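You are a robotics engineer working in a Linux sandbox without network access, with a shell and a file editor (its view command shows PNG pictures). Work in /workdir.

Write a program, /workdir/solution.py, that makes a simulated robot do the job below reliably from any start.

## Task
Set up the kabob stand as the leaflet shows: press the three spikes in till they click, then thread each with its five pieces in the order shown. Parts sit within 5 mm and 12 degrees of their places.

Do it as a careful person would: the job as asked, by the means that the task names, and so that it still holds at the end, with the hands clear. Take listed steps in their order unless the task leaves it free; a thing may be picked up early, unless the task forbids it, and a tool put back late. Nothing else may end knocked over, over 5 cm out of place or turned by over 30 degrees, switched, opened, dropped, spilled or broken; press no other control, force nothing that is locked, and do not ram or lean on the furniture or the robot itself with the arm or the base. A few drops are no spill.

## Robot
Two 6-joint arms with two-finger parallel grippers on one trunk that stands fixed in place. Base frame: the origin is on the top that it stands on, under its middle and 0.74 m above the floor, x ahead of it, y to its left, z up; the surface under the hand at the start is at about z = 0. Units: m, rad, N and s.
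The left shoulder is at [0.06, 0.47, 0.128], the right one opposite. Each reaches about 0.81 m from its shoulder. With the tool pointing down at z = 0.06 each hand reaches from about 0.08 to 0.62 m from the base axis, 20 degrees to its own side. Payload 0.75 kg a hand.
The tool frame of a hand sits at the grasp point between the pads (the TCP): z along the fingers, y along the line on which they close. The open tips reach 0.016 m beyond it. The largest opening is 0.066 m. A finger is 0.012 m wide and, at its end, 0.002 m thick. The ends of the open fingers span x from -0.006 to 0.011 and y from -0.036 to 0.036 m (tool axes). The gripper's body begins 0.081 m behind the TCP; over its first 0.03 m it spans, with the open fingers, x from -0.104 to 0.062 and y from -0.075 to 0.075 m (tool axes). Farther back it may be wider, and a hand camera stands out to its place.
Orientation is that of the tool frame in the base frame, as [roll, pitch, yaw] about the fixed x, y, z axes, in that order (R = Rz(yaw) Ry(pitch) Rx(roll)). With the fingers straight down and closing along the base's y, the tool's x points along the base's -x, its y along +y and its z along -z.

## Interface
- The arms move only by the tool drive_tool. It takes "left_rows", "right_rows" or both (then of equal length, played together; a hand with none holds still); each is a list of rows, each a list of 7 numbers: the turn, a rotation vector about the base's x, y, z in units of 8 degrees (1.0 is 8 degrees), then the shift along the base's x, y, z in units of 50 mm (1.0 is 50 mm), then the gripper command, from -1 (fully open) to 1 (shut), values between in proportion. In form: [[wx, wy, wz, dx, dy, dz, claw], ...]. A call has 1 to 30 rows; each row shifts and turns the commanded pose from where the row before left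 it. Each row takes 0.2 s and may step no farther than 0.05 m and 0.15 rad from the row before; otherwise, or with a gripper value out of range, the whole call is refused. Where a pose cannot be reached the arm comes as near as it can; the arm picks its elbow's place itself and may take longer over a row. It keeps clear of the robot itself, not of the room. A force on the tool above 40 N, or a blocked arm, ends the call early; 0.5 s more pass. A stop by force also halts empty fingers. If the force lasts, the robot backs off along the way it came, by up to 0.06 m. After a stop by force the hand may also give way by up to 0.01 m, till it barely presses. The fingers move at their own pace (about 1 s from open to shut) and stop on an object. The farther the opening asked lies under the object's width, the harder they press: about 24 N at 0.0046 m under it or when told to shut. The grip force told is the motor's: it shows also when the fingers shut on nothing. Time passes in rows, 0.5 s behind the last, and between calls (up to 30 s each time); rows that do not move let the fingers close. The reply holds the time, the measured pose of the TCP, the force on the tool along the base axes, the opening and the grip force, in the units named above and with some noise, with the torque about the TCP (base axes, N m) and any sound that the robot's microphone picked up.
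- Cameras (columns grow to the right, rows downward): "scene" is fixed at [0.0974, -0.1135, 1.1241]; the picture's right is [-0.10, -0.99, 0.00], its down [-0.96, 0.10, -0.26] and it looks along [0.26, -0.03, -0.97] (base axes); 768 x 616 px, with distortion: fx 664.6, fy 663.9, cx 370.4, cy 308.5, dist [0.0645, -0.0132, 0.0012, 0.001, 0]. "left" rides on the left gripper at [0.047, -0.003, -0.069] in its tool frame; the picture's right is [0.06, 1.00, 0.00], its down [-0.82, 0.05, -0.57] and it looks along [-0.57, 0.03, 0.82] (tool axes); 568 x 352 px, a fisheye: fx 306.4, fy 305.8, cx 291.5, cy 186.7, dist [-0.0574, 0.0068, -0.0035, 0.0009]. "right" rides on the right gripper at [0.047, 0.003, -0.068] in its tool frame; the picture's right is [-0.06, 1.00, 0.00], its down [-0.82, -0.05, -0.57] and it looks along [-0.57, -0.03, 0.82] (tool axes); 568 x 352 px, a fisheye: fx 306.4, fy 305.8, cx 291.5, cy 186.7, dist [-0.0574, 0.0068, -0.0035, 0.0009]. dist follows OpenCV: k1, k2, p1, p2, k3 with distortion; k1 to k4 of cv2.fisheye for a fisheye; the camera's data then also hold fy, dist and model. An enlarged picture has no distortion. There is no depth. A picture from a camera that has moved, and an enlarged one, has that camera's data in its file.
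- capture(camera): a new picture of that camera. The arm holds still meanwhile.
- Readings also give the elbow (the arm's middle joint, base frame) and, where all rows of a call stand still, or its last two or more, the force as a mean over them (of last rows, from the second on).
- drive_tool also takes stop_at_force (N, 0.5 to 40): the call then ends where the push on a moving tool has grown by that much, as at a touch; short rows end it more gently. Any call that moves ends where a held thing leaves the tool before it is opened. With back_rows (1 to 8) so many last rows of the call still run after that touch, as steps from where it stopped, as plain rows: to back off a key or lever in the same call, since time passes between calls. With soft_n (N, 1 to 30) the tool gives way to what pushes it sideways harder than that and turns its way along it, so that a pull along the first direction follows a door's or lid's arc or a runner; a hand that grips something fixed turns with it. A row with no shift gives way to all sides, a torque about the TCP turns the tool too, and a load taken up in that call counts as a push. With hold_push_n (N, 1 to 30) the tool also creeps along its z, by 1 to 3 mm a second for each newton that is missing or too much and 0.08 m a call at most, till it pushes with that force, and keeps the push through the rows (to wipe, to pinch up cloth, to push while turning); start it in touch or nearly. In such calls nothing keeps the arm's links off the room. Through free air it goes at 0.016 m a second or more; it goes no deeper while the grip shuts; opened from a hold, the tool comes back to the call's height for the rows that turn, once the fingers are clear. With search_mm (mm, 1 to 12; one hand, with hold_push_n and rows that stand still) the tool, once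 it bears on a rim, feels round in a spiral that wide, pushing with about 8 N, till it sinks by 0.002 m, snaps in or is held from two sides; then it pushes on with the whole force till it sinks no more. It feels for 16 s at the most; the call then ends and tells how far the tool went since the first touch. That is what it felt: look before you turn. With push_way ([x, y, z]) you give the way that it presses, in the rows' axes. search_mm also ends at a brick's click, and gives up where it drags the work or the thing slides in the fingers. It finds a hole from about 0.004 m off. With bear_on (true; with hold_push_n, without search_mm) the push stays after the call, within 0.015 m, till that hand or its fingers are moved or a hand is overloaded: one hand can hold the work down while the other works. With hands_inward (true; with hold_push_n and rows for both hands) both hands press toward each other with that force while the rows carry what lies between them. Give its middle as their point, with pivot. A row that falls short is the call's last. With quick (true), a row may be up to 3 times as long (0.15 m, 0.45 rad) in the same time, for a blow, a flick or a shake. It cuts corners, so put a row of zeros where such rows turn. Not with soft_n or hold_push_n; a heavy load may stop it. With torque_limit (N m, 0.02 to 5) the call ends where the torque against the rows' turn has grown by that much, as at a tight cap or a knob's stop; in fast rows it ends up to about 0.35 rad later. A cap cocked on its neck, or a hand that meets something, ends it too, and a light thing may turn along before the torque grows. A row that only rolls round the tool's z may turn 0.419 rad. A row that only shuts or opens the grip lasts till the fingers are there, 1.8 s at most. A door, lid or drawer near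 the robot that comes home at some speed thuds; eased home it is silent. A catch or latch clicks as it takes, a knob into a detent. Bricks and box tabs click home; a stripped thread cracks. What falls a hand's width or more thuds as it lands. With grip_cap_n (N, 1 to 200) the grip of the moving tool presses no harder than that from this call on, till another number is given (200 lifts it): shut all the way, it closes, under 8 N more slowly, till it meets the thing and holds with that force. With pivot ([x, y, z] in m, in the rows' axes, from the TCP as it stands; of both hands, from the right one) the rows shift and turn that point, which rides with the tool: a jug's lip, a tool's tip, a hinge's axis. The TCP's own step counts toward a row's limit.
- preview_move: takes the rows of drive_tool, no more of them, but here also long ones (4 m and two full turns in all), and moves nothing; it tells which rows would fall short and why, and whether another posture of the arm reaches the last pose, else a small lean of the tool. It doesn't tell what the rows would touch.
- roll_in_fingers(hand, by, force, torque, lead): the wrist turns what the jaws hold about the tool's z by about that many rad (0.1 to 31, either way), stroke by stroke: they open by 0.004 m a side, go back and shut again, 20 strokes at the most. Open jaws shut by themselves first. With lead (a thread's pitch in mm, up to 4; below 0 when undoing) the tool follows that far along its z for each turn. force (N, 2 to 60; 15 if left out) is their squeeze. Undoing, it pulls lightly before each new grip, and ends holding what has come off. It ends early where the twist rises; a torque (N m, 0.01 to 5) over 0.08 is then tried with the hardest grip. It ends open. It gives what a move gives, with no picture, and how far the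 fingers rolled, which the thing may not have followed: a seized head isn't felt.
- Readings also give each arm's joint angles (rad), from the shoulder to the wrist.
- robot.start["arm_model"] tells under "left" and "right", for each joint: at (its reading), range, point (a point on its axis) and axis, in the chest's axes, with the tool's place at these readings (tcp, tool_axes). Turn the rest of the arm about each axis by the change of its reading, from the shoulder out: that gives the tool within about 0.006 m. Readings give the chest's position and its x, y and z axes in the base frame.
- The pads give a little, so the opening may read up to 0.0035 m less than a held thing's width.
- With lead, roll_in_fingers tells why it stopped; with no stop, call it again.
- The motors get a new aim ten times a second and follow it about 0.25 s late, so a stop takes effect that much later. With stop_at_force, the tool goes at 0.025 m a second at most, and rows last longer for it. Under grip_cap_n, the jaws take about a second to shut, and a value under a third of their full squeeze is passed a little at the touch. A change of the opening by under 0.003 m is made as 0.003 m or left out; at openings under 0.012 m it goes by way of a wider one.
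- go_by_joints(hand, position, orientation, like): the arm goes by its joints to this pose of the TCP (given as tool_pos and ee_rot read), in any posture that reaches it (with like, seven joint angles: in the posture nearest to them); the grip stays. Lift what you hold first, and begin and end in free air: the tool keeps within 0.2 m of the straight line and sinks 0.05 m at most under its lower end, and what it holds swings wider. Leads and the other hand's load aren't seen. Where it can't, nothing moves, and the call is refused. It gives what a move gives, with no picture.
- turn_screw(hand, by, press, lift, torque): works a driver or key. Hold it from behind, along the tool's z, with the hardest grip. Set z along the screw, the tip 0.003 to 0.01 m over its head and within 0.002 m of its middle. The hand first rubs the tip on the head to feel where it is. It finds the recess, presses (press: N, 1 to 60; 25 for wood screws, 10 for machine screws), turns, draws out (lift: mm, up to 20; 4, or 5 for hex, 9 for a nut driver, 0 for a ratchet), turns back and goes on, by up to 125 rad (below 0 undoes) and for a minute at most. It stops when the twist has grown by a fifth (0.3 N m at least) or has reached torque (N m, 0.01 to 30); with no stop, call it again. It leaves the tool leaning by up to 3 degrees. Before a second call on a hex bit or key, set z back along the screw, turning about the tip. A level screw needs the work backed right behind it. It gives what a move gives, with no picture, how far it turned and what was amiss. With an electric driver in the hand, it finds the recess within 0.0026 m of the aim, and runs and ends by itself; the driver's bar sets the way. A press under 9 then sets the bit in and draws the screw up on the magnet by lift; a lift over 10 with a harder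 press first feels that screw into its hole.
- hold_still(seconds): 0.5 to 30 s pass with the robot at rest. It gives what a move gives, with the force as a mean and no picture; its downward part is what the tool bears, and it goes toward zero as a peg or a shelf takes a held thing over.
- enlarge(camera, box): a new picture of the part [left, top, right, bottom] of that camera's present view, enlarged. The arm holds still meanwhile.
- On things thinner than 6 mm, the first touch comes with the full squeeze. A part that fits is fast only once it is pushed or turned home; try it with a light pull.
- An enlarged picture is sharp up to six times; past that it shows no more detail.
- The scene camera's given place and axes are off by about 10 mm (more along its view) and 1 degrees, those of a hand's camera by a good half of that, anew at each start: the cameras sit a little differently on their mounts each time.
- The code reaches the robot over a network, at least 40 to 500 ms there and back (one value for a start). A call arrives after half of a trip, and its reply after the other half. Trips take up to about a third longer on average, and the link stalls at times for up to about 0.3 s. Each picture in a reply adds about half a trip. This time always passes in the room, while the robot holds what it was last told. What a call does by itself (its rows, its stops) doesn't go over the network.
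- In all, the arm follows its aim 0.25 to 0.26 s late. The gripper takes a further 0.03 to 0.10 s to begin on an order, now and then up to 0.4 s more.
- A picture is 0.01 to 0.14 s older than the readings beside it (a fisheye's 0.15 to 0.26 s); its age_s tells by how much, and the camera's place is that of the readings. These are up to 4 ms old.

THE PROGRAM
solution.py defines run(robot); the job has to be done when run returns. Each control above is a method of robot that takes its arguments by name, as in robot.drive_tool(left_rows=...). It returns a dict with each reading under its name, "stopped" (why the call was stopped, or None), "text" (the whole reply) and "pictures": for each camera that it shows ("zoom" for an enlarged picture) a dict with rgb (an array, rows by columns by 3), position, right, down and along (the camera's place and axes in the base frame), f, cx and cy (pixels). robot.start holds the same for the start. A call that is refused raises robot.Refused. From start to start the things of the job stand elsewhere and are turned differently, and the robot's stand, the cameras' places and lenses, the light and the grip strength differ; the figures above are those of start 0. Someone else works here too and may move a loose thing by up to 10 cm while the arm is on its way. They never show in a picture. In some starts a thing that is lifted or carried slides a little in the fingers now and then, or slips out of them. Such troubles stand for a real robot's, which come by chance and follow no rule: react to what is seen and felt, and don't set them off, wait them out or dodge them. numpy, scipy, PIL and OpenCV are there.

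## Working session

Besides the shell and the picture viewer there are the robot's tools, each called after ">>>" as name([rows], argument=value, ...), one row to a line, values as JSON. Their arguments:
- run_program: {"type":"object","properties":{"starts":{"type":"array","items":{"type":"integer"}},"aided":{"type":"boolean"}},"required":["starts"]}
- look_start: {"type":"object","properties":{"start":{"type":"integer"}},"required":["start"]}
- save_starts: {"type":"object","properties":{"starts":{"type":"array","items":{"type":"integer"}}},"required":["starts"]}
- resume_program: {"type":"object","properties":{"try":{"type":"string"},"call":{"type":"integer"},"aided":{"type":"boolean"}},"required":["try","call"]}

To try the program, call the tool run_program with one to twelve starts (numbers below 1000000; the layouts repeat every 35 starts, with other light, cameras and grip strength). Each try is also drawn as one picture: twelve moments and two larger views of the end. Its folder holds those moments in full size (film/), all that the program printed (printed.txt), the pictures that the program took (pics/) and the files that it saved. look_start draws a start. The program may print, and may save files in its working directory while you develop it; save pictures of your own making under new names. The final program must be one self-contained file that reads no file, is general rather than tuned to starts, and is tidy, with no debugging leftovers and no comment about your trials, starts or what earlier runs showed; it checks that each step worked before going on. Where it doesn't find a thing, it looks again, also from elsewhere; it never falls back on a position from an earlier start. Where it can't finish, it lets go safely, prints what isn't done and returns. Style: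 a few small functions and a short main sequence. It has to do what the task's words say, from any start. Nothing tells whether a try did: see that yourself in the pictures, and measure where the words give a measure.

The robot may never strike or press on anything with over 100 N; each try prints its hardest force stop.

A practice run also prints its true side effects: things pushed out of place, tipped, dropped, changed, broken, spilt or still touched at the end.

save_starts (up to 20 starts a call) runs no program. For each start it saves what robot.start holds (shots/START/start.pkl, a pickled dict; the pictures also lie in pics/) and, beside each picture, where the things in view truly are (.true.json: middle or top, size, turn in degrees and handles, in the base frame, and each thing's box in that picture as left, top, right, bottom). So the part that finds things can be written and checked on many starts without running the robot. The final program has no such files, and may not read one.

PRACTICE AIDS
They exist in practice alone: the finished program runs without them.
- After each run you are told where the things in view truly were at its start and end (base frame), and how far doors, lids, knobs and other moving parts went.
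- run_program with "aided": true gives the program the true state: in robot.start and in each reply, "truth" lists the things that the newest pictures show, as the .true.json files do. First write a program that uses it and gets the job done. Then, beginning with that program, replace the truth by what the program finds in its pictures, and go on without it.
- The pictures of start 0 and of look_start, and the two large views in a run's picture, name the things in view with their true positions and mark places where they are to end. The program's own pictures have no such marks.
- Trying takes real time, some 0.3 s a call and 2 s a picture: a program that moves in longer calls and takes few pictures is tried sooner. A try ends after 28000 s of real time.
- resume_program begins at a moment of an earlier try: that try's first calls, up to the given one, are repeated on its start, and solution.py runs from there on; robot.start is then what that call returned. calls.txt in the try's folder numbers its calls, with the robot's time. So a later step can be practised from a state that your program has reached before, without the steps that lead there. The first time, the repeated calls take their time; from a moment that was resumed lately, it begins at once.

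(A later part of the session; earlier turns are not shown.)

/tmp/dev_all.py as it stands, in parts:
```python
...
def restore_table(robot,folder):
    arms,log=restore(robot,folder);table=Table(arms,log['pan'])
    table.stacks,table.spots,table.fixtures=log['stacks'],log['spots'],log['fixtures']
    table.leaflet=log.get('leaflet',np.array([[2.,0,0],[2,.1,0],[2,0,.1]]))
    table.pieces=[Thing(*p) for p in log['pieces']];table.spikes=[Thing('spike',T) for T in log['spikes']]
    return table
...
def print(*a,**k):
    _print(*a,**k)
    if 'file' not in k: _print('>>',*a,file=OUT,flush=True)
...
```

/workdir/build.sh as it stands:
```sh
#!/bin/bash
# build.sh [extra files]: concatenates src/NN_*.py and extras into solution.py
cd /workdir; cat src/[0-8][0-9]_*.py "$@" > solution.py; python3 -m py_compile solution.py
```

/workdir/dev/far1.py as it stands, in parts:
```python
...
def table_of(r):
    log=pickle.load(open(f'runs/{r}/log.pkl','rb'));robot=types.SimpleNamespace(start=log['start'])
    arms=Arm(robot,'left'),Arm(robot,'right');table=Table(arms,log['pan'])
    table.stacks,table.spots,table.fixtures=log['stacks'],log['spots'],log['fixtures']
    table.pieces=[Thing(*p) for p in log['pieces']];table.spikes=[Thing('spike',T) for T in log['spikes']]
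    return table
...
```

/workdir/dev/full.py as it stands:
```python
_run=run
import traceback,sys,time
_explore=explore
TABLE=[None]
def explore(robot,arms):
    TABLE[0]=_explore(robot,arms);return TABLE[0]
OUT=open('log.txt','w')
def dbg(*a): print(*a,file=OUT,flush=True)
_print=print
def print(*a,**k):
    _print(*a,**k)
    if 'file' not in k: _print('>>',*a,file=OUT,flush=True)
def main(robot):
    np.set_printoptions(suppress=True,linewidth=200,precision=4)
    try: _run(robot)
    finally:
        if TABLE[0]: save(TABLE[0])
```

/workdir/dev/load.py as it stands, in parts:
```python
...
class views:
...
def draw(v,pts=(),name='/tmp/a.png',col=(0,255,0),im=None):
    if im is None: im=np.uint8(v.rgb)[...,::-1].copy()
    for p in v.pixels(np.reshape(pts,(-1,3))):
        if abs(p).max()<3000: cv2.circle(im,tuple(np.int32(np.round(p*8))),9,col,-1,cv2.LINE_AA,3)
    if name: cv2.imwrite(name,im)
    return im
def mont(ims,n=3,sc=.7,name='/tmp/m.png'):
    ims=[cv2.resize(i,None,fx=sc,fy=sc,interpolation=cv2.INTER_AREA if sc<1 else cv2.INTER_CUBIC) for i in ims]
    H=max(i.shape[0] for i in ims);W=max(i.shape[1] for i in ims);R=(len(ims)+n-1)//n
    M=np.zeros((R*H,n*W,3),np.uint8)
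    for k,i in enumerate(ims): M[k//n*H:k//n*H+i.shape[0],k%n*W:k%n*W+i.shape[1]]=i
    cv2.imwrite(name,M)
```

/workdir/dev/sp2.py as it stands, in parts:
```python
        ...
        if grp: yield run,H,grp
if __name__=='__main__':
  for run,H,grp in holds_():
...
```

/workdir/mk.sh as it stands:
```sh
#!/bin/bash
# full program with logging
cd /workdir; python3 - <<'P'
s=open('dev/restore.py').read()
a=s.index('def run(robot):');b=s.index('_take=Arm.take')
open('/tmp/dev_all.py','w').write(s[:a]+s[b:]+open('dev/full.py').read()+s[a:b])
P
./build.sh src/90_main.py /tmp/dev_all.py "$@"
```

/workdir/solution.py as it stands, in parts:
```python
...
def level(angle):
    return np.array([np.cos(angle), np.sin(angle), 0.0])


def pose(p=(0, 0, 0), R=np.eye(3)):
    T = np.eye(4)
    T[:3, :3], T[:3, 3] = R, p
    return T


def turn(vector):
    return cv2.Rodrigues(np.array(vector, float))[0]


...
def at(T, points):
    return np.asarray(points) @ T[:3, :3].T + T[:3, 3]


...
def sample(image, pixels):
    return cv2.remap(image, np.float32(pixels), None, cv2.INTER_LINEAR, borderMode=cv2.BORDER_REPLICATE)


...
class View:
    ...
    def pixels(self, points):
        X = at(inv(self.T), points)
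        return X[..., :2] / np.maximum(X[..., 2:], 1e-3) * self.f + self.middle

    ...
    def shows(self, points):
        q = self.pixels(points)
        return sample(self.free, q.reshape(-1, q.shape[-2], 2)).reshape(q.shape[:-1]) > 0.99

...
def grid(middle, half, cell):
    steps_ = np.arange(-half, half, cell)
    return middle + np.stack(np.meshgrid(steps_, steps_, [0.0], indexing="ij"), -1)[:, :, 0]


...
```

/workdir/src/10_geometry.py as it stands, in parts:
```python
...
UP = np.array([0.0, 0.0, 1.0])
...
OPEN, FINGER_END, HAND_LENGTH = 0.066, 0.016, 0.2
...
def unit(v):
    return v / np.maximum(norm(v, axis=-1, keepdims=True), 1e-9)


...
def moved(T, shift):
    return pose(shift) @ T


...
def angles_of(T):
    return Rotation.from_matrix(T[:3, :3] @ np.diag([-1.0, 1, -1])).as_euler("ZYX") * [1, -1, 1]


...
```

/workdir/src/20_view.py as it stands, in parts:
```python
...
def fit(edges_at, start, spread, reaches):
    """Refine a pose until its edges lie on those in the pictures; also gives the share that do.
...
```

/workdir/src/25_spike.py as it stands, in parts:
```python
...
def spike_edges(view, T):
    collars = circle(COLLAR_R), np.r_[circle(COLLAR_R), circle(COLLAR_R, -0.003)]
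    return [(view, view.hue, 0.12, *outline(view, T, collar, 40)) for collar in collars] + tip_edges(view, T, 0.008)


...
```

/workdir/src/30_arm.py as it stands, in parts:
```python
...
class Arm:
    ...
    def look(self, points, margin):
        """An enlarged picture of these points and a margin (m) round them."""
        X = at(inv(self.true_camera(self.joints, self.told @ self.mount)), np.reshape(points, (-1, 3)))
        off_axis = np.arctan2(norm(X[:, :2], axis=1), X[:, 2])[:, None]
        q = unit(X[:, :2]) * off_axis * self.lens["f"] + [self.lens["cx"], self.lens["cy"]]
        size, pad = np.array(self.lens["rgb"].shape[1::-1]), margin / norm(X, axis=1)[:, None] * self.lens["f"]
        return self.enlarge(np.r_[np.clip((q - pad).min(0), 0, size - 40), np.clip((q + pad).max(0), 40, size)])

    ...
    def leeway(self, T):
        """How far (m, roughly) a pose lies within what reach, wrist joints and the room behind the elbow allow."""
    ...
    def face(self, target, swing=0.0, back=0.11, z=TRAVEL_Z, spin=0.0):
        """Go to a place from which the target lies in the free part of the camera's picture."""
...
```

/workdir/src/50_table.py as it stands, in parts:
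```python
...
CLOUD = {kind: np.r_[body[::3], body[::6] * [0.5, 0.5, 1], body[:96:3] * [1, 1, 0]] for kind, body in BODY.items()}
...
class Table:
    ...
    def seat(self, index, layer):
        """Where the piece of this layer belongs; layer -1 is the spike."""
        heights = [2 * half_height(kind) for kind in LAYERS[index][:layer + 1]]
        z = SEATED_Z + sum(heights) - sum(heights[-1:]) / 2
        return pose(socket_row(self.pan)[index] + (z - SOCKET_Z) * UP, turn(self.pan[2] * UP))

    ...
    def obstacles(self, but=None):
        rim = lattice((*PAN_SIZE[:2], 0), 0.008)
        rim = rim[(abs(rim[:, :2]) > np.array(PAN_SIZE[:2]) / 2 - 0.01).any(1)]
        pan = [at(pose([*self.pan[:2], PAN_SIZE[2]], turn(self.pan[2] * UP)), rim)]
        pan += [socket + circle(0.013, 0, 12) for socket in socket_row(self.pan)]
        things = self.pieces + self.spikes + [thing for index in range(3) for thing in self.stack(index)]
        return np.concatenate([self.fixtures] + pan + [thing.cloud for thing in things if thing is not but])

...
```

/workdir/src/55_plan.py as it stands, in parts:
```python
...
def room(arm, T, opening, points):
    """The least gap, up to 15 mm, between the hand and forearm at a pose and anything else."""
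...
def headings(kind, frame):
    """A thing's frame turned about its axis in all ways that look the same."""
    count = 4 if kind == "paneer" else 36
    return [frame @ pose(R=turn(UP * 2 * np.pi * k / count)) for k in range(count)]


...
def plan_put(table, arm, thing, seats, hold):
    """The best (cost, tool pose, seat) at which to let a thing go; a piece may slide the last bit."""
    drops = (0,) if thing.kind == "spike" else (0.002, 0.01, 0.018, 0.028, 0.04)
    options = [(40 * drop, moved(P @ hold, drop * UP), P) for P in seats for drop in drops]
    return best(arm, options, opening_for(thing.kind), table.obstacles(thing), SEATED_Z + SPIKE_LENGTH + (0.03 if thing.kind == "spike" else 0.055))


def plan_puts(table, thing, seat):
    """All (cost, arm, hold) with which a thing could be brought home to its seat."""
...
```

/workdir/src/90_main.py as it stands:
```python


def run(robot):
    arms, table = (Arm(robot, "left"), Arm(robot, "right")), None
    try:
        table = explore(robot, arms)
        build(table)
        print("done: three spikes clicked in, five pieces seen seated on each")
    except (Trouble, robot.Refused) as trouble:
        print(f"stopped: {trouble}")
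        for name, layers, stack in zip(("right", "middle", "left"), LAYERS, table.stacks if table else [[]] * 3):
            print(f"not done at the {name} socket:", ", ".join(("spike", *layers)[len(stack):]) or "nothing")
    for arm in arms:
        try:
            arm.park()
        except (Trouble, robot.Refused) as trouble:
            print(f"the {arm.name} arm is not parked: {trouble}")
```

>>> run_program(starts=[1116,1111,1133,1138])

```text
start 1116: the program ran to its end; ended at 558 s after 407 calls; force stops 0; side effects: none; picture: runs/033_start1116/film.png
truly, at the start (base frame, m): iron drip pan middle [0.351, -0.148, 0.013], turned -76.0 degrees; zucchini wheel middle [0.434, -0.439, 0.014], turned -100.0 degrees; beef meatball middle [0.539, 0.23, 0.016], turned -43.0 degrees; red onion wheel middle [0.276, -0.435, 0.013], turned 13.0 degrees; paneer cube middle [0.199, -0.014, 0.013], turned -147.0 degrees; yellow tomato middle [0.189, -0.238, 0.015], turned 35.0 degrees; red onion wheel middle [0.332, -0.506, 0.013], turned -91.0 degrees; paneer cube middle [0.167, 0.298, 0.015], turned -137.0 degrees; yellow tomato middle [0.179, -0.393, 0.015], turned -62.0 degrees; zucchini wheel middle [0.54, -0.594, 0.01], turned 64.0 degrees; beef meatball middle [0.358, 0.173, 0.028], turned -86.0 degrees; zucchini wheel middle [0.399, -0.576, 0.014], turned -169.0 degrees; beef meatball middle [0.26, 0.243, 0.028], turned -66.0 degrees; red onion wheel middle [0.394, -0.496, 0.013], turned -98.0 degrees; paneer cube middle [0.27, 0.139, 0.025], turned -72.0 degrees; yellow tomato middle [0.283, -0.585, 0.019], turned -115.0 degrees
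truly, at the end (base frame, m): iron drip pan middle [0.351, -0.148, 0.013], turned -76.0 degrees; zucchini wheel middle [0.434, -0.439, 0.014], turned -100.0 degrees; beef meatball middle [0.539, 0.23, 0.016], turned -43.0 degrees; red onion wheel middle [0.276, -0.435, 0.013], turned 13.0 degrees; paneer cube middle [0.199, -0.014, 0.013], turned -147.0 degrees; yellow tomato middle [0.189, -0.238, 0.015], turned 35.0 degrees; red onion wheel middle [0.332, -0.506, 0.013], turned -91.0 degrees; paneer cube middle [0.167, 0.298, 0.015], turned -137.0 degrees; yellow tomato middle [0.179, -0.393, 0.015], turned -62.0 degrees; zucchini wheel middle [0.54, -0.594, 0.01], turned 64.0 degrees; beef meatball middle [0.358, 0.174, 0.028], turned -86.0 degrees; zucchini wheel middle [0.399, -0.576, 0.014], turned -169.0 degrees; beef meatball middle [0.259, 0.243, 0.028], turned -66.0 degrees; red onion wheel middle [0.394, -0.496, 0.013], turned -98.0 degrees; paneer cube middle [0.27, 0.139, 0.025], turned -72.0 degrees; yellow tomato middle [0.283, -0.585, 0.019], turned -115.0 degrees
done: three spikes clicked in, five pieces seen seated on each

start 1111: the program ran to its end; ended at 559 s after 384 calls; force stops 0; side effects: none; picture: runs/033_start1111/film.png
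truly, at the start (base frame, m): iron drip pan middle [0.382, -0.182, 0.013], turned -90.0 degrees; zucchini wheel middle [0.488, -0.413, 0.014], turned -97.0 degrees; beef meatball middle [0.287, 0.083, 0.028], turned -143.0 degrees; red onion wheel middle [0.501, -0.332, 0.009], turned -98.0 degrees; paneer cube middle [0.212, 0.155, 0.013], turned -68.0 degrees; yellow tomato middle [0.261, -0.274, 0.015], turned -95.0 degrees; red onion wheel middle [0.39, -0.485, 0.013], turned -88.0 degrees; paneer cube middle [0.284, 0.143, 0.025], turned -141.0 degrees; yellow tomato middle [0.125, -0.306, 0.015], turned -47.0 degrees; zucchini wheel middle [0.515, -0.252, 0.01], turned -52.0 degrees; beef meatball middle [0.405, 0.116, 0.028], turned -83.0 degrees; zucchini wheel middle [0.606, -0.509, 0.01], turned -86.0 degrees; beef meatball middle [0.592, 0.098, 0.016], turned -130.0 degrees; red onion wheel middle [0.425, -0.572, 0.013], turned -161.0 degrees; paneer cube middle [0.504, -0.12, 0.013], turned -72.0 degrees; yellow tomato middle [0.255, -0.651, 0.015], turned 134.0 degrees
truly, at the end (base frame, m): iron drip pan middle [0.382, -0.182, 0.013], turned -90.0 degrees; zucchini wheel middle [0.488, -0.413, 0.014], turned -97.0 degrees; beef meatball middle [0.285, 0.083, 0.028], turned -143.0 degrees; red onion wheel middle [0.501, -0.332, 0.009], turned -98.0 degrees; paneer cube middle [0.211, 0.155, 0.013], turned -69.0 degrees; yellow tomato middle [0.261, -0.274, 0.015], turned -95.0 degrees; red onion wheel middle [0.39, -0.485, 0.013], turned -88.0 degrees; paneer cube middle [0.282, 0.143, 0.025], turned -141.0 degrees; yellow tomato middle [0.125, -0.306, 0.015], turned -47.0 degrees; zucchini wheel middle [0.515, -0.252, 0.01], turned -52.0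 degrees; beef meatball middle [0.404, 0.116, 0.028], turned -83.0 degrees; zucchini wheel middle [0.606, -0.509, 0.01], turned -86.0 degrees; beef meatball middle [0.592, 0.098, 0.016], turned -130.0 degrees; red onion wheel middle [0.425, -0.572, 0.013], turned -161.0 degrees; paneer cube middle [0.504, -0.12, 0.013], turned -72.0 degrees; yellow tomato middle [0.255, -0.651, 0.015], turned 134.0 degrees
done: three spikes clicked in, five pieces seen seated on each

start 1133: the program ran to its end; ended at 741 s after 525 calls; force stops 0; side effects: none; picture: runs/033_start1133/film.png
truly, at the start (base frame, m): iron drip pan middle [0.387, -0.117, 0.013], turned -93.0 degrees; zucchini wheel middle [0.488, -0.363, 0.014], turned -97.0 degrees; beef meatball middle [0.302, 0.314, 0.028], turned -87.0 degrees; red onion wheel middle [0.125, -0.311, 0.009], turned -123.0 degrees; paneer cube middle [0.352, 0.332, 0.025], turned 71.0 degrees; yellow tomato middle [0.211, -0.268, 0.015], turned 40.0 degrees; red onion wheel middle [0.39, -0.435, 0.013], turned -88.0 degrees; paneer cube middle [0.275, 0.031, 0.013], turned 132.0 degrees; yellow tomato middle [0.287, -0.531, 0.019], turned 78.0 degrees; zucchini wheel middle [0.506, -0.265, 0.01], turned -58.0 degrees; beef meatball middle [0.406, 0.235, 0.028], turned -84.0 degrees; zucchini wheel middle [0.562, -0.407, 0.01], turned -133.0 degrees; beef meatball middle [0.26, 0.125, 0.028], turned -81.0 degrees; red onion wheel middle [0.378, -0.572, 0.009], turned -6.0 degrees; paneer cube middle [0.43, 0.158, 0.025], turned -38.0 degrees; yellow tomato middle [0.48, -0.514, 0.019], turned -33.0 degrees
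truly, at the end (base frame, m): iron drip pan middle [0.386, -0.117, 0.013], turned -93.0 degrees; zucchini wheel middle [0.488, -0.363, 0.014], turned -97.0 degrees; beef meatball middle [0.3, 0.313, 0.028], turned -86.0 degrees; red onion wheel middle [0.125, -0.311, 0.009], turned -123.0 degrees; paneer cube middle [0.35, 0.332, 0.025], turned 72.0 degrees; yellow tomato middle [0.211, -0.268, 0.015], turned 40.0 degrees; red onion wheel middle [0.39, -0.435, 0.013], turned -88.0 degrees; paneer cube middle [0.275, 0.031, 0.013], turned 132.0 degrees; yellow tomato middle [0.287, -0.531, 0.019], turned 78.0 degrees; zucchini wheel middle [0.506, -0.265, 0.01], turned -58.0 degrees; beef meatball middle [0.404, 0.235, 0.028], turned -84.0 degrees; zucchini wheel middle [0.562, -0.407, 0.01], turned -133.0 degrees; beef meatball middle [0.259, 0.124, 0.028], turned -80.0 degrees; red onion wheel middle [0.378, -0.572, 0.009], turned -6.0 degrees; paneer cube middle [0.429, 0.159, 0.025], turned -38.0 degrees; yellow tomato middle [0.48, -0.514, 0.019], turned -33.0 degrees
the spike does not get into its socket; looking again
done: three spikes clicked in, five pieces seen seated on each

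start 1138: the program ran to its end; ended at 599 s after 378 calls; force stops 0; side effects: none; picture: runs/033_start1138/film.png
truly, at the start (base frame, m): iron drip pan middle [0.306, 0.017, 0.013], turned -92.0 degrees; zucchini wheel middle [0.438, -0.213, 0.014], turned -97.0 degrees; beef meatball middle [0.548, 0.317, 0.016], turned -65.0 degrees; red onion wheel middle [0.348, -0.213, 0.013], turned -97.0 degrees; paneer cube middle [0.338, 0.227, 0.018], turned 121.0 degrees; yellow tomato middle [0.137, -0.061, 0.015], turned -29.0 degrees; red onion wheel middle [0.34, -0.285, 0.013], turned -88.0 degrees; paneer cube middle [0.543, 0.38, 0.013], turned 48.0 degrees; yellow tomato middle [0.105, -0.343, 0.015], turned 44.0 degrees; zucchini wheel middle [0.418, -0.319, 0.014], turned -103.0 degrees; beef meatball middle [0.335, 0.363, 0.028], turned -92.0 degrees; zucchini wheel middle [0.451, -0.11, 0.01], turned 92.0 degrees; beef meatball middle [0.459, 0.172, 0.016], turned -82.0 degrees; red onion wheel middle [0.223, -0.297, 0.013], turned 57.0 degrees; paneer cube middle [0.463, 0.119, 0.013], turned -11.0 degrees; yellow tomato middle [0.526, -0.3, 0.015], turned -72.0 degrees
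truly, at the end (base frame, m): iron drip pan middle [0.306, 0.017, 0.013], turned -92.0 degrees; zucchini wheel middle [0.438, -0.213, 0.014], turned -97.0 degrees; beef meatball middle [0.548, 0.317, 0.016], turned -65.0 degrees; red onion wheel middle [0.348, -0.213, 0.013], turned -97.0 degrees; paneer cube middle [0.336, 0.227, 0.018], turned 124.0 degrees; yellow tomato middle [0.137, -0.061, 0.015], turned -29.0 degrees; red onion wheel middle [0.34, -0.285, 0.013], turned -88.0 degrees; paneer cube middle [0.543, 0.38, 0.013], turned 48.0 degrees; yellow tomato middle [0.105, -0.343, 0.015], turned 44.0 degrees; zucchini wheel middle [0.418, -0.319, 0.014], turned -103.0 degrees; beef meatball middle [0.331, 0.364, 0.028], turned -92.0 degrees; zucchini wheel middle [0.451, -0.11, 0.01], turned 92.0 degrees; beef meatball middle [0.459, 0.172, 0.016], turned -82.0 degrees; red onion wheel middle [0.223, -0.297, 0.013], turned 57.0 degrees; paneer cube middle [0.463, 0.119, 0.013], turned -11.0 degrees; yellow tomato middle [0.526, -0.3, 0.015], turned -72.0 degrees
done: three spikes clicked in, five pieces seen seated on each
```

```bash
cd /workdir; for r in 1116 1111 1133 1138; do echo == $r; tail -n +3 runs/033_start$r/log.txt | grep -v "inspect spike\|pregrasp\|  grip" | cut -c1-130; done
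```

```text
== 1116
SPIKE 0 0 right [70. 52.  0.]
  socket [ 1.5 -0.2  2.2] 1.0
  in hand [-0.8 -1.2 -0.1] [-0.1  0.3  0.1] 0.56 0.0048
  in hand [ 0.4 -0.1 -0.1] [ 0.   0.4 -0. ] 0.6 0.0048
  pressed True [-9.1 -5.  22.6] [ 0.3659 -0.2282  0.0467]
SPIKE 1 1 left [-0. 46.  0.]
  socket [-0.8 -1.9 -0.5] 1.0
  in hand [-0.3 -0.2  0.1] [ 0.2  0.1 -0.2] 0.63 0.0044
  in hand [ 0.5  0.8 -1. ] [-0.1 -0.5  0.1] 0.71 0.0044
  pressed True [-2.6  9.1 18.7] [ 0.3441 -0.1443  0.0465]
  socket [ 0.2 -0.9 -0.9] 1.0
  in hand [ 0.4  0.8 -0.5] [ 0.1 -0.2 -0. ] 0.7 0.0048
DROP 2 left [ 0.3244 -0.0694  0.1496] 479.2 63
>> done: three spikes clicked in, five pieces seen seated on each
== 1111
SPIKE 0 0 right [50. 46.  0.]
  socket [3.7 1.3 0.5] 0.85
  in hand [-0.3  0.1 -0.5] [ 0.  0. -0.] 0.79 0.0047
  in hand [-0.6 -0.4  0.5] [ 0.1  0.  -0.1] 0.78 0.0047
  searched [-1.3 -0.3  2.1] stopped in row 5 (right hand): it sank and bears again, or is held from two sides; the commanded pose 
  pressed True [-8.9 -5.3 16.2] [ 0.3772 -0.2619  0.0518]
SPIKE 1 1 right [50. 57.  0.]
  socket [1.  1.2 0.7] 0.98
  in hand [14.2  0.4  5.8] [-0.1  8.3  0.2] 0.59 0.0047
  in hand [ 0.7 -0.6  3.9] [ 0.1 -8.5 -0.1] 0.55 0.0047
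  pressed True [-6.  -7.1 21. ] [ 0.3759 -0.1826  0.0788]
  socket [-0.6 -3.   1.9] 0.48
  socket [ 1.1 -6.7 -0.3] 0.95
  in hand [ 0.1 -0.4 -0.3] [ 0.1 -0.1 -0.1] 0.82 0.0047
DROP 0 left [0.4847 0.1908 0.1288] 473.4 62
>> done: three spikes clicked in, five pieces seen seated on each
== 1133
SPIKE 0 0 left [-40.  57.   0.]
  socket [ 2.3 -1.5  1.3] 1.0
  in hand [ 0.3  0.6 -0.6] [ 0.3 -1.2 -0.4] 0.81 0.0047
  searched [ 0.5 -0.3  0. ] stopped in row 5 (left hand): it sank and bears again, or is held from two sides; the commanded pose i
>> the spike does not get into its socket; looking again
SPIKE 0 0 left [10. 57. -0.]
  socket [0.6 0.4 1.9] 1.0
  in hand [ 0.3  0.1 -0.5] [ 0.  -0.4 -0. ] 0.73 0.0046
  in hand [-0.8  0.4  0. ] [ 0.1  0.2 -0.1] 0.75 0.0046
  pressed True [-5.5 12.9 22.1] [ 0.37   -0.1902  0.0489]
SPIKE 1 1 left [ 0. 41.  0.]
  socket [ 0.8 -1.3  0.8] 1.0
  in hand [-0.4  0.5  0.3] [ 0.2 -0.6 -0.1] 0.61 0.0044
  in hand [-0.1  0.   0. ] [-0.   0.2  0. ] 0.59 0.0044
  searched [-1.   1.5  0.9] None
  pressed True [-2.   2.7 21.7] [ 0.3745 -0.1117  0.048 ]
  socket [-1.  -2.3  1.1] 1.0
  in hand [-0.1  1.2  0.1] [ 0.3  0.  -0.3] 0.66 0.0047
DROP 1 left [0.4267 0.1097 0.2743] 668.6 82
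>> done: three spikes clicked in, five pieces seen seated on each
== 1138
SPIKE 0 0 left [-40.  46.  -0.]
  socket [ 1.3 -0.8  3.4] 0.81
  in hand [-0.3 -0.5  0. ] [ 0.1 -0.1 -0.1] 0.65 0.0043
  in hand [ 0.4 -0.3 -0.7] [ 0.  -0.1 -0. ] 0.81 0.0043
  pressed True [-4.   6.7 19. ] [ 0.3031 -0.0612  0.054 ]
SPIKE 1 1 left [-50.  46.   0.]
  socket [-0.3 -1.7  2.8] 0.81
  in hand [-0.2 -0.7 -0.4] [-0.  -0.4  0. ] 0.81 0.0046
  in hand [-0.4 -0.9  0.4] [ 0.1  0.  -0.1] 0.86 0.0046
  pressed True [-3.1  6.  15.4] [0.3094 0.0193 0.0529]
  socket [-0.3 -0.5  2.8] 0.77
  in hand [-0.1 -0.8 -0.4] [ 0.1 -0.5 -0.1] 0.8 0.0043
DROP 1 left [0.3618 0.1935 0.2755] 515.8 62
>> done: three spikes clicked in, five pieces seen seated on each
```

```bash
cd /workdir && python3 - <<'EOF'
import cv2,glob,numpy as np
ims=[]
for r in (1116,1111,1133,1138):
    f=sorted(glob.glob(f'runs/033_start{r}/pics/*zoom.png'))[-1];ims.append(cv2.resize(cv2.imread(f),(768,616)))
cv2.imwrite('/tmp/m.png',np.vstack([np.hstack(ims[:2]),np.hstack(ims[2:])]))
EOF
cat > /tmp/t.py <<'EOF'
import sys;sys.path.insert(0,'dev')
from far1 import *
t=table_of('033_start1133');t.stacks=[[],[],[]]
for c,a,h in plan_puts(t,t.spikes[0],t.seat(0,-1)):
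    p=plan_put(t,a,t.spikes[0],headings('spike',t.seat(0,-1)),h);T=p[1]
    print(round(c,2),a.name,np.degrees(angles_of(T)).round(),round(a.leeway(T),4),round(a.leeway(moved(T,UP*(.207-T[2,3]))),4),round(room(a,T,.024,t.obstacles(t.spikes[0])),4))
EOF
python3 /tmp/t.py
```

```text
1.37 right [ 7. 46.  0.] 0.0347 0.0594 0.0093
1.4 right [77. 41.  0.] 0.037 0.0834 0.0094
1.59 right [ 7. 52.  0.] 0.0431 0.0545 0.0092
1.63 right [ 7. 46.  0.] 0.0361 0.0594 0.015
1.66 right [77. 41.  0.] 0.0396 0.0834 0.015
1.85 right [ 7. 52.  0.] 0.0433 0.0545 0.015
2.39 right [67. 57. -0.] 0.0413 0.0477 0.0092
2.65 right [67. 57. -0.] 0.0424 0.0477 0.015
3.1 left [-63.  57.   0.] 0.0066 0.0007 0.0092
3.36 left [-63.  57.   0.] 0.008 0.0007 0.015
```

View /tmp/m.png

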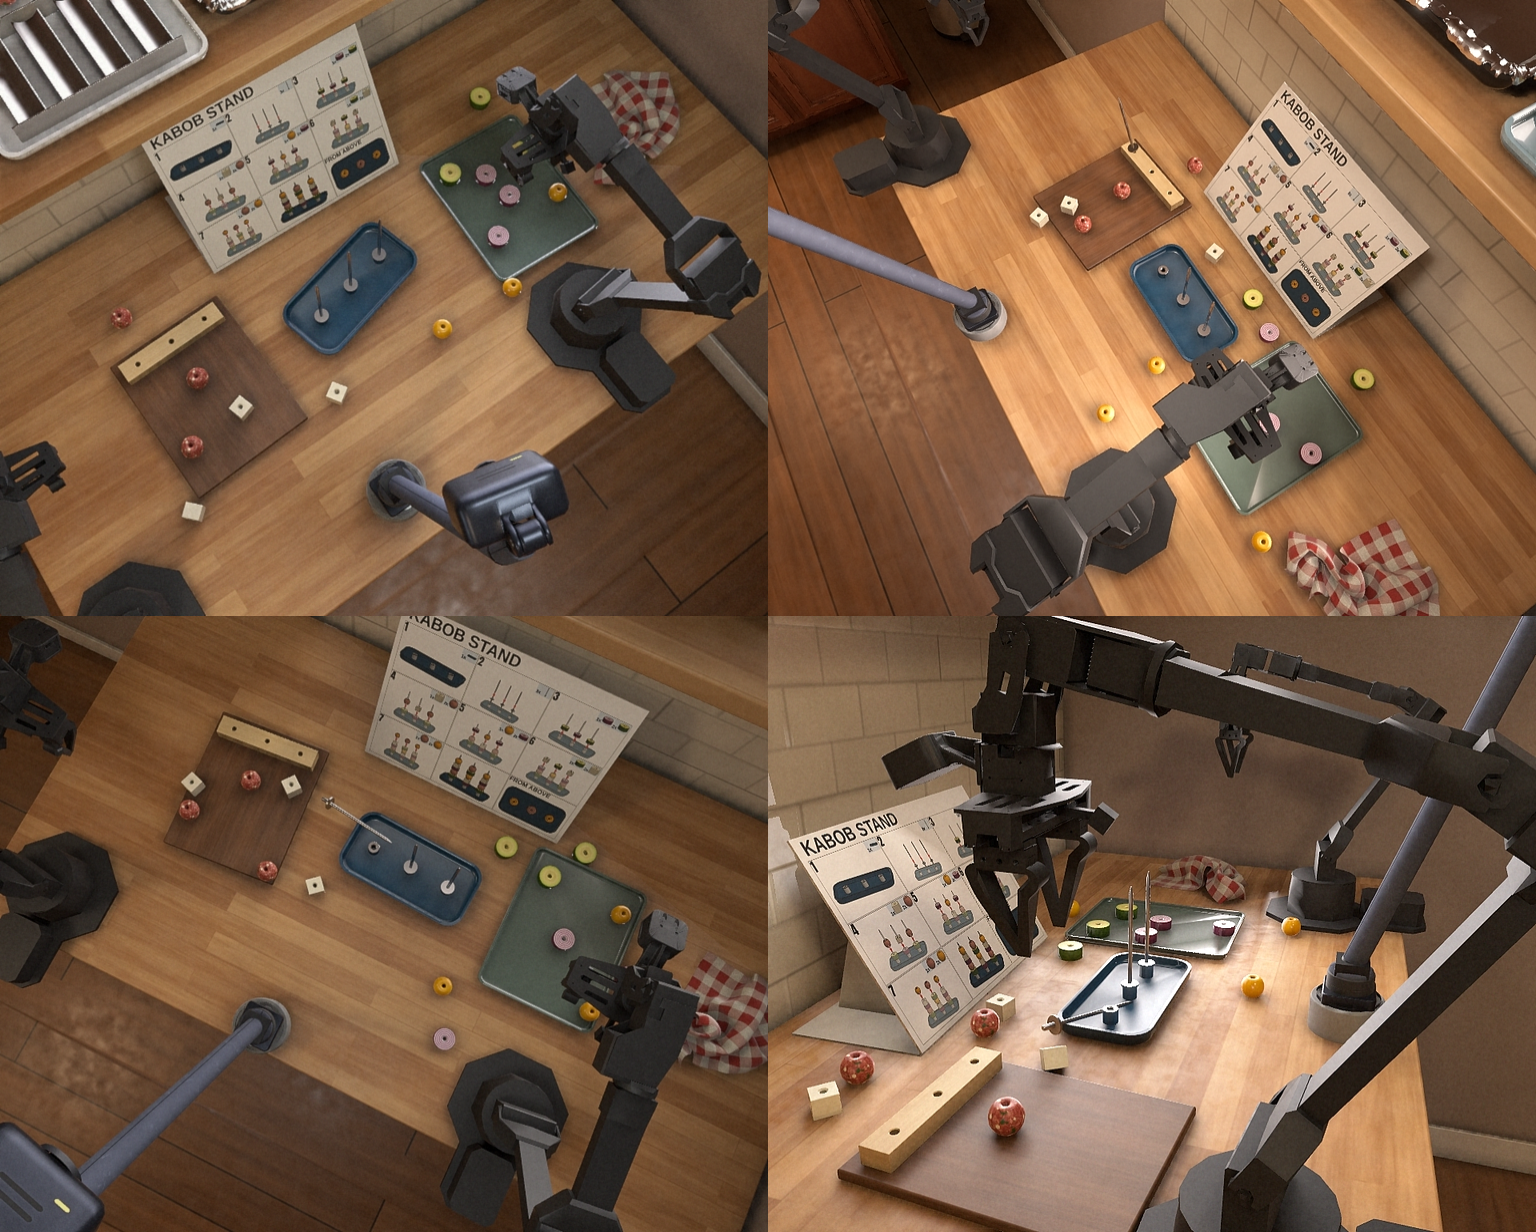

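```bash
cd /workdir && cat > dev/lie1.py <<'EOF'
import sys;sys.path.insert(0,'dev')
from load import *
from solution import *
import time
np.set_printoptions(suppress=True,precision=3,linewidth=200)
def bars(view):
    """(score, middle, direction) of long narrow things that lie on the table, the clearest first."""
    found=[]
    for angle in np.arange(0, np.pi, 0.04):
        points = view.target + at(pose(0.015 * UP, turn(angle * UP)), grid(np.zeros(3), 0.27, 0.0015))
        image = cv2.blur(sample(view.hue, view.pixels(points)), (1, 7))
        edge = np.minimum(norm(np.roll(image, 1, 1) - np.roll(image, -1, 1), axis=2), 0.2) * view.shows(points)
        flanks = [np.roll(edge, k, 1) for k in (-2, 2, -6, 6)]
        score = cv2.blur(np.minimum(*flanks[:2]) - np.maximum(*flanks[2:]), (1, 85))
        found.append((score.max(), points.reshape(-1, 3)[score.argmax()], angle))
    return [bar for k, bar in enumerate(found) if bar[0] >= max(found[k - 1][0], found[(k + 1) % len(found)][0], 0.03)]
if __name__=='__main__':
  for run,n in (('033_start1133',82),('033_start1138',62)):
    V=views(run);ims=[]
    for i in range(n,n+16):
        v=V[i];t0=time.time();B=sorted(bars(v),key=lambda b:-b[0])
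        im=draw(v,[],None)
        for k,(s,p,a) in enumerate(B[:5]): draw(v,p+np.outer(np.linspace(-.065,.065,8),level(a)),None,(0,255,0) if k==0 else (0,0,255),im)
        cv2.putText(im,f'{i} '+' '.join(f'{b[0]*100:.0f}' for b in B[:6]),(3,22),0,.8,(0,255,255),2);ims.append(im)
    print(time.time()-t0,im.shape)
    mont(ims,4,.7,f'/tmp/m{run[-1]}.png')
EOF
python3 dev/lie1.py
```

```text
1.204864263534546 (568, 568, 3)
1.2109344005584717 (568, 568, 3)
```

View /tmp/m3.png

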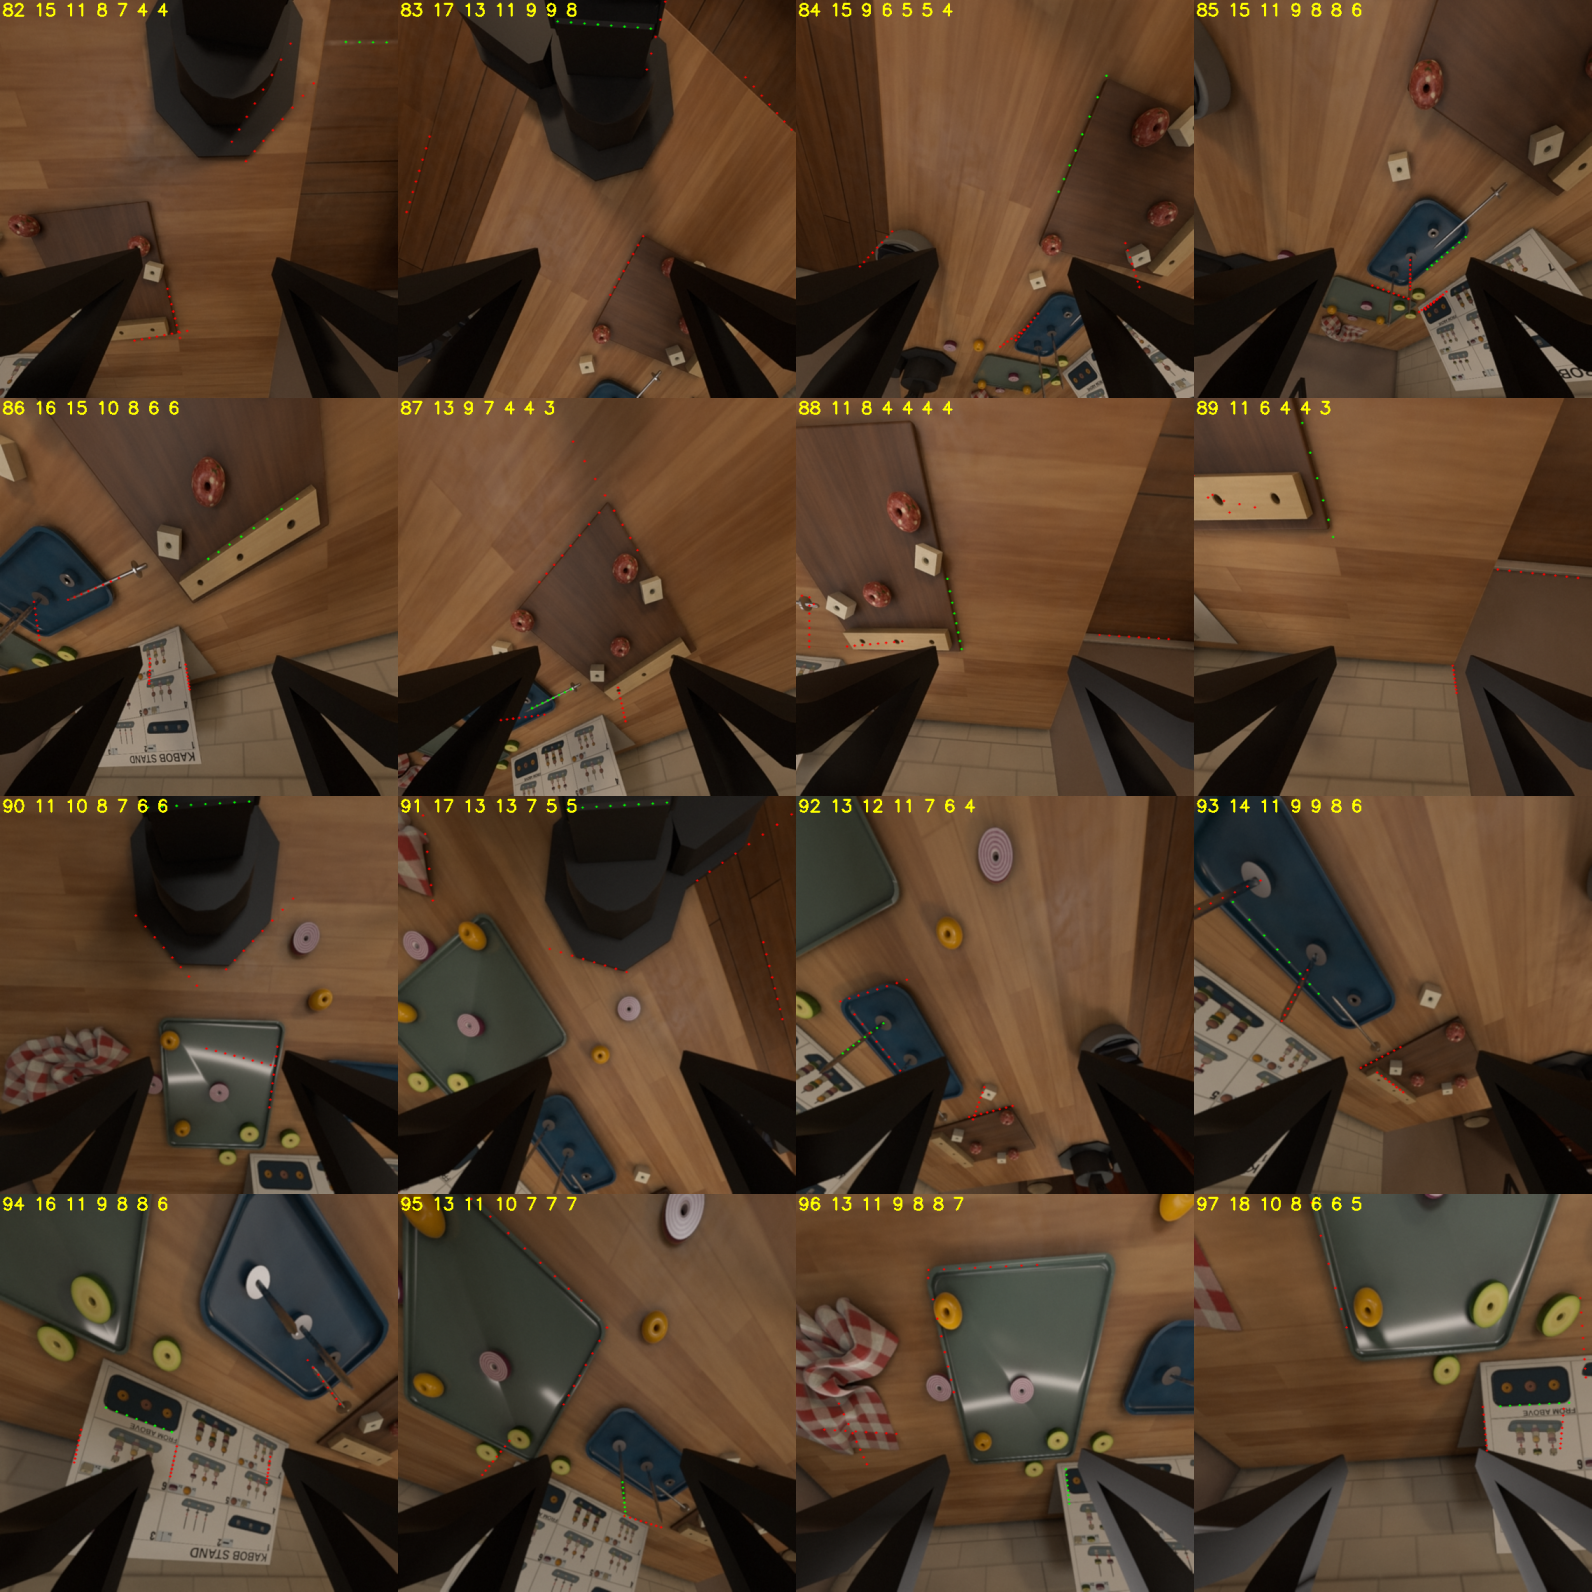

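```bash
cd /workdir && cat > dev/lie2.py <<'EOF'
from lie1 import *
def fitm(views,start,spread=(0.008,0.1),reaches=(0.004,0.002,0.001)):
    return fit(lambda P: sum((spike_edges(v,P) for v in views),[]),start,np.repeat(spread,3),reaches)
def lying(view):
    out=[]
    for _,middle,angle in sorted(bars(view),key=lambda b:-b[0])[:6]:
        starts=[pose(middle,turn(level(angle+np.pi/2)*way*np.pi/2))@pose(-along*UP) for way in (1,-1) for along in np.arange(0.05,0.11,0.006)]
        out.append(max((fitm([view],s) for s in starts),key=lambda f:f[1]))
    return out
def job(a):
    run,n=a
    V=views(run);vs=[V[i] for i in range(n,n+16)];C=[]
    for k,v in enumerate(vs):
        for T,ag in lying(v):
            if ag>.45: C.append((T,ag,k))
    R=[]
    for T,ag,k in C:
        others=sorted([v for v in vs if v.shows(at(T,CLOUD['spike'])).mean()>.8 and v is not vs[k]],key=lambda v:norm(v.T[:3,3]-T[:3,3]))[:2]
        ray=unit(T[:3,3]-vs[k].T[:3,3])
        P,a2=max((fitm([vs[k]]+others,moved(T,ray*d),(0.008,0.1),(0.008,0.004,0.002,0.001)) for d in (-.015,-.007,0,.007,.015)),key=lambda f:f[1])
        R.append((round(a2,2),round(ag,2),k,len(others),P[:3,3],P[:3,2]))
    return run,len(C),sorted(R,key=lambda r:-r[0])[:6]
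if __name__=='__main__':
    from multiprocessing import Pool
    t0=time.time()
    for run,n,R in Pool(2).map(job,(('033_start1133',82),('033_start1138',62))):
        print(run,n,time.time()-t0)
        for r in R: print(*r)
EOF
python3 dev/lie2.py
```

```text
033_start1133 12 59.81476163864136
0.48 0.64 12 2 [0.424 0.08  0.013] [-0.155 -0.974  0.168]
0.35 0.5 14 2 [ 0.398 -0.553  0.01 ] [-0.038  0.967 -0.252]
0.33 0.54 8 1 [-0.022 -0.556  0.002] [-0.097  0.995  0.001]
0.32 0.54 4 2 [0.449 0.352 0.029] [ 0.13  -0.978 -0.164]
0.31 0.54 9 1 [ 0.076 -0.565  0.029] [-0.907  0.411 -0.095]
0.31 0.58 10 2 [ 0.433 -0.088  0.011] [-0.054 -0.999  0.002]
033_start1138 10 59.816311836242676
0.5 0.5 2 0 [-0.058 -0.051  0.024] [-0.997 -0.053 -0.056]
0.45 0.52 8 0 [-0.002 -0.558  0.002] [-0.189  0.97  -0.153]
0.43 0.63 11 2 [0.364 0.164 0.025] [-0.457 -0.886 -0.078]
0.41 0.46 0 0 [-0.001  0.554 -0.   ] [-0.14  -0.99   0.007]
0.4 0.5 4 2 [0.365 0.165 0.028] [-0.437 -0.89  -0.125]
0.39 0.52 3 2 [0.364 0.164 0.029] [-0.409 -0.892 -0.194]
```

```bash
cd /workdir && cat > dev/exp10.py <<'EOF'
def main(robot):
    import glob
    r=robot.hold_still(seconds=.5)
    run,place=('033_start1133',[0.4267,0.1097,0.01]) if r['t']>700 else ('033_start1138',[0.3618,0.1935,0.01])
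    table=restore_table(robot,run);arm=table.arms[0];place=np.array(place);arm.opening=OPEN
    for swing,back in ((0,.11),(.4,.2),(-.4,.2)):
        arm.face(place,swing,back);arm.look(place,.2);arm.look(place-[0,.07,0],.11)
EOF
./mk.sh dev/exp10.py; tail -n 2 runs/033_start1133/calls.txt runs/033_start1138/calls.txt | cut -c1-100
```

```text
==> runs/033_start1133/calls.txt <==
524 740.7 s drive_tool
525 740.9 s enlarge

==> runs/033_start1138/calls.txt <==
377 598.8 s drive_tool
378 599.1 s enlarge
```

>>> resume_program(try="033_start1133", call=525)

```text
start 1133: the program ran to its end; ended at 763 s after 18 calls; force stops 0; side effects: none; picture: runs/034_start1133/film.png
truly, at the start (base frame, m): iron drip pan middle [0.387, -0.117, 0.013], turned -93.0 degrees; zucchini wheel middle [0.488, -0.363, 0.014], turned -97.0 degrees; beef meatball middle [0.302, 0.314, 0.028], turned -87.0 degrees; red onion wheel middle [0.125, -0.311, 0.009], turned -123.0 degrees; paneer cube middle [0.352, 0.332, 0.025], turned 71.0 degrees; yellow tomato middle [0.211, -0.268, 0.015], turned 40.0 degrees; red onion wheel middle [0.39, -0.435, 0.013], turned -88.0 degrees; paneer cube middle [0.275, 0.031, 0.013], turned 132.0 degrees; yellow tomato middle [0.287, -0.531, 0.019], turned 78.0 degrees; zucchini wheel middle [0.506, -0.265, 0.01], turned -58.0 degrees; beef meatball middle [0.406, 0.235, 0.028], turned -84.0 degrees; zucchini wheel middle [0.562, -0.407, 0.01], turned -133.0 degrees; beef meatball middle [0.26, 0.125, 0.028], turned -81.0 degrees; red onion wheel middle [0.378, -0.572, 0.009], turned -6.0 degrees; paneer cube middle [0.43, 0.158, 0.025], turned -38.0 degrees; yellow tomato middle [0.48, -0.514, 0.019], turned -33.0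 degrees
truly, at the end (base frame, m): iron drip pan middle [0.386, -0.117, 0.013], turned -93.0 degrees; zucchini wheel middle [0.488, -0.363, 0.014], turned -97.0 degrees; beef meatball middle [0.3, 0.313, 0.028], turned -86.0 degrees; red onion wheel middle [0.125, -0.311, 0.009], turned -123.0 degrees; paneer cube middle [0.35, 0.332, 0.025], turned 72.0 degrees; yellow tomato middle [0.211, -0.268, 0.015], turned 40.0 degrees; red onion wheel middle [0.39, -0.435, 0.013], turned -88.0 degrees; paneer cube middle [0.275, 0.031, 0.013], turned 132.0 degrees; yellow tomato middle [0.287, -0.531, 0.019], turned 78.0 degrees; zucchini wheel middle [0.506, -0.265, 0.01], turned -58.0 degrees; beef meatball middle [0.404, 0.235, 0.028], turned -84.0 degrees; zucchini wheel middle [0.562, -0.407, 0.01], turned -133.0 degrees; beef meatball middle [0.259, 0.124, 0.028], turned -80.0 degrees; red onion wheel middle [0.378, -0.572, 0.009], turned -6.0 degrees; paneer cube middle [0.429, 0.159, 0.025], turned -38.0 degrees; yellow tomato middle [0.48, -0.514, 0.019], turned -33.0 degrees
```

>>> resume_program(try="033_start1138", call=378)

```text
start 1138: the program ran to its end; ended at 624 s after 17 calls; force stops 0; side effects: none; picture: runs/035_start1138/film.png
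truly, at the start (base frame, m): iron drip pan middle [0.306, 0.017, 0.013], turned -92.0 degrees; zucchini wheel middle [0.438, -0.213, 0.014], turned -97.0 degrees; beef meatball middle [0.548, 0.317, 0.016], turned -65.0 degrees; red onion wheel middle [0.348, -0.213, 0.013], turned -97.0 degrees; paneer cube middle [0.338, 0.227, 0.018], turned 121.0 degrees; yellow tomato middle [0.137, -0.061, 0.015], turned -29.0 degrees; red onion wheel middle [0.34, -0.285, 0.013], turned -88.0 degrees; paneer cube middle [0.543, 0.38, 0.013], turned 48.0 degrees; yellow tomato middle [0.105, -0.343, 0.015], turned 44.0 degrees; zucchini wheel middle [0.418, -0.319, 0.014], turned -103.0 degrees; beef meatball middle [0.335, 0.363, 0.028], turned -92.0 degrees; zucchini wheel middle [0.451, -0.11, 0.01], turned 92.0 degrees; beef meatball middle [0.459, 0.172, 0.016], turned -82.0 degrees; red onion wheel middle [0.223, -0.297, 0.013], turned 57.0 degrees; paneer cube middle [0.463, 0.119, 0.013], turned -11.0 degrees; yellow tomato middle [0.526, -0.3, 0.015], turned -72.0 degrees
truly, at the end (base frame, m): iron drip pan middle [0.306, 0.017, 0.013], turned -92.0 degrees; zucchini wheel middle [0.438, -0.213, 0.014], turned -97.0 degrees; beef meatball middle [0.548, 0.317, 0.016], turned -65.0 degrees; red onion wheel middle [0.348, -0.213, 0.013], turned -97.0 degrees; paneer cube middle [0.336, 0.227, 0.018], turned 124.0 degrees; yellow tomato middle [0.137, -0.061, 0.015], turned -29.0 degrees; red onion wheel middle [0.34, -0.285, 0.013], turned -88.0 degrees; paneer cube middle [0.543, 0.38, 0.013], turned 48.0 degrees; yellow tomato middle [0.105, -0.343, 0.015], turned 44.0 degrees; zucchini wheel middle [0.418, -0.319, 0.014], turned -103.0 degrees; beef meatball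 middle [0.331, 0.364, 0.028], turned -92.0 degrees; zucchini wheel middle [0.451, -0.11, 0.01], turned 92.0 degrees; beef meatball middle [0.459, 0.172, 0.016], turned -82.0 degrees; red onion wheel middle [0.223, -0.297, 0.013], turned 57.0 degrees; paneer cube middle [0.463, 0.119, 0.013], turned -11.0 degrees; yellow tomato middle [0.526, -0.3, 0.015], turned -72.0 degrees
```

```bash
cd /workdir && python3 - <<'EOF'
import sys;sys.path.insert(0,'dev')
from load import *
ims=[]
for r in ('034_start1133','035_start1138'):
    V=views(r)
    for i in (0,1,3,5): ims.append(draw(V[i],[],None))
mont(ims,4,.65)
EOF
```

```text
(no output)
```

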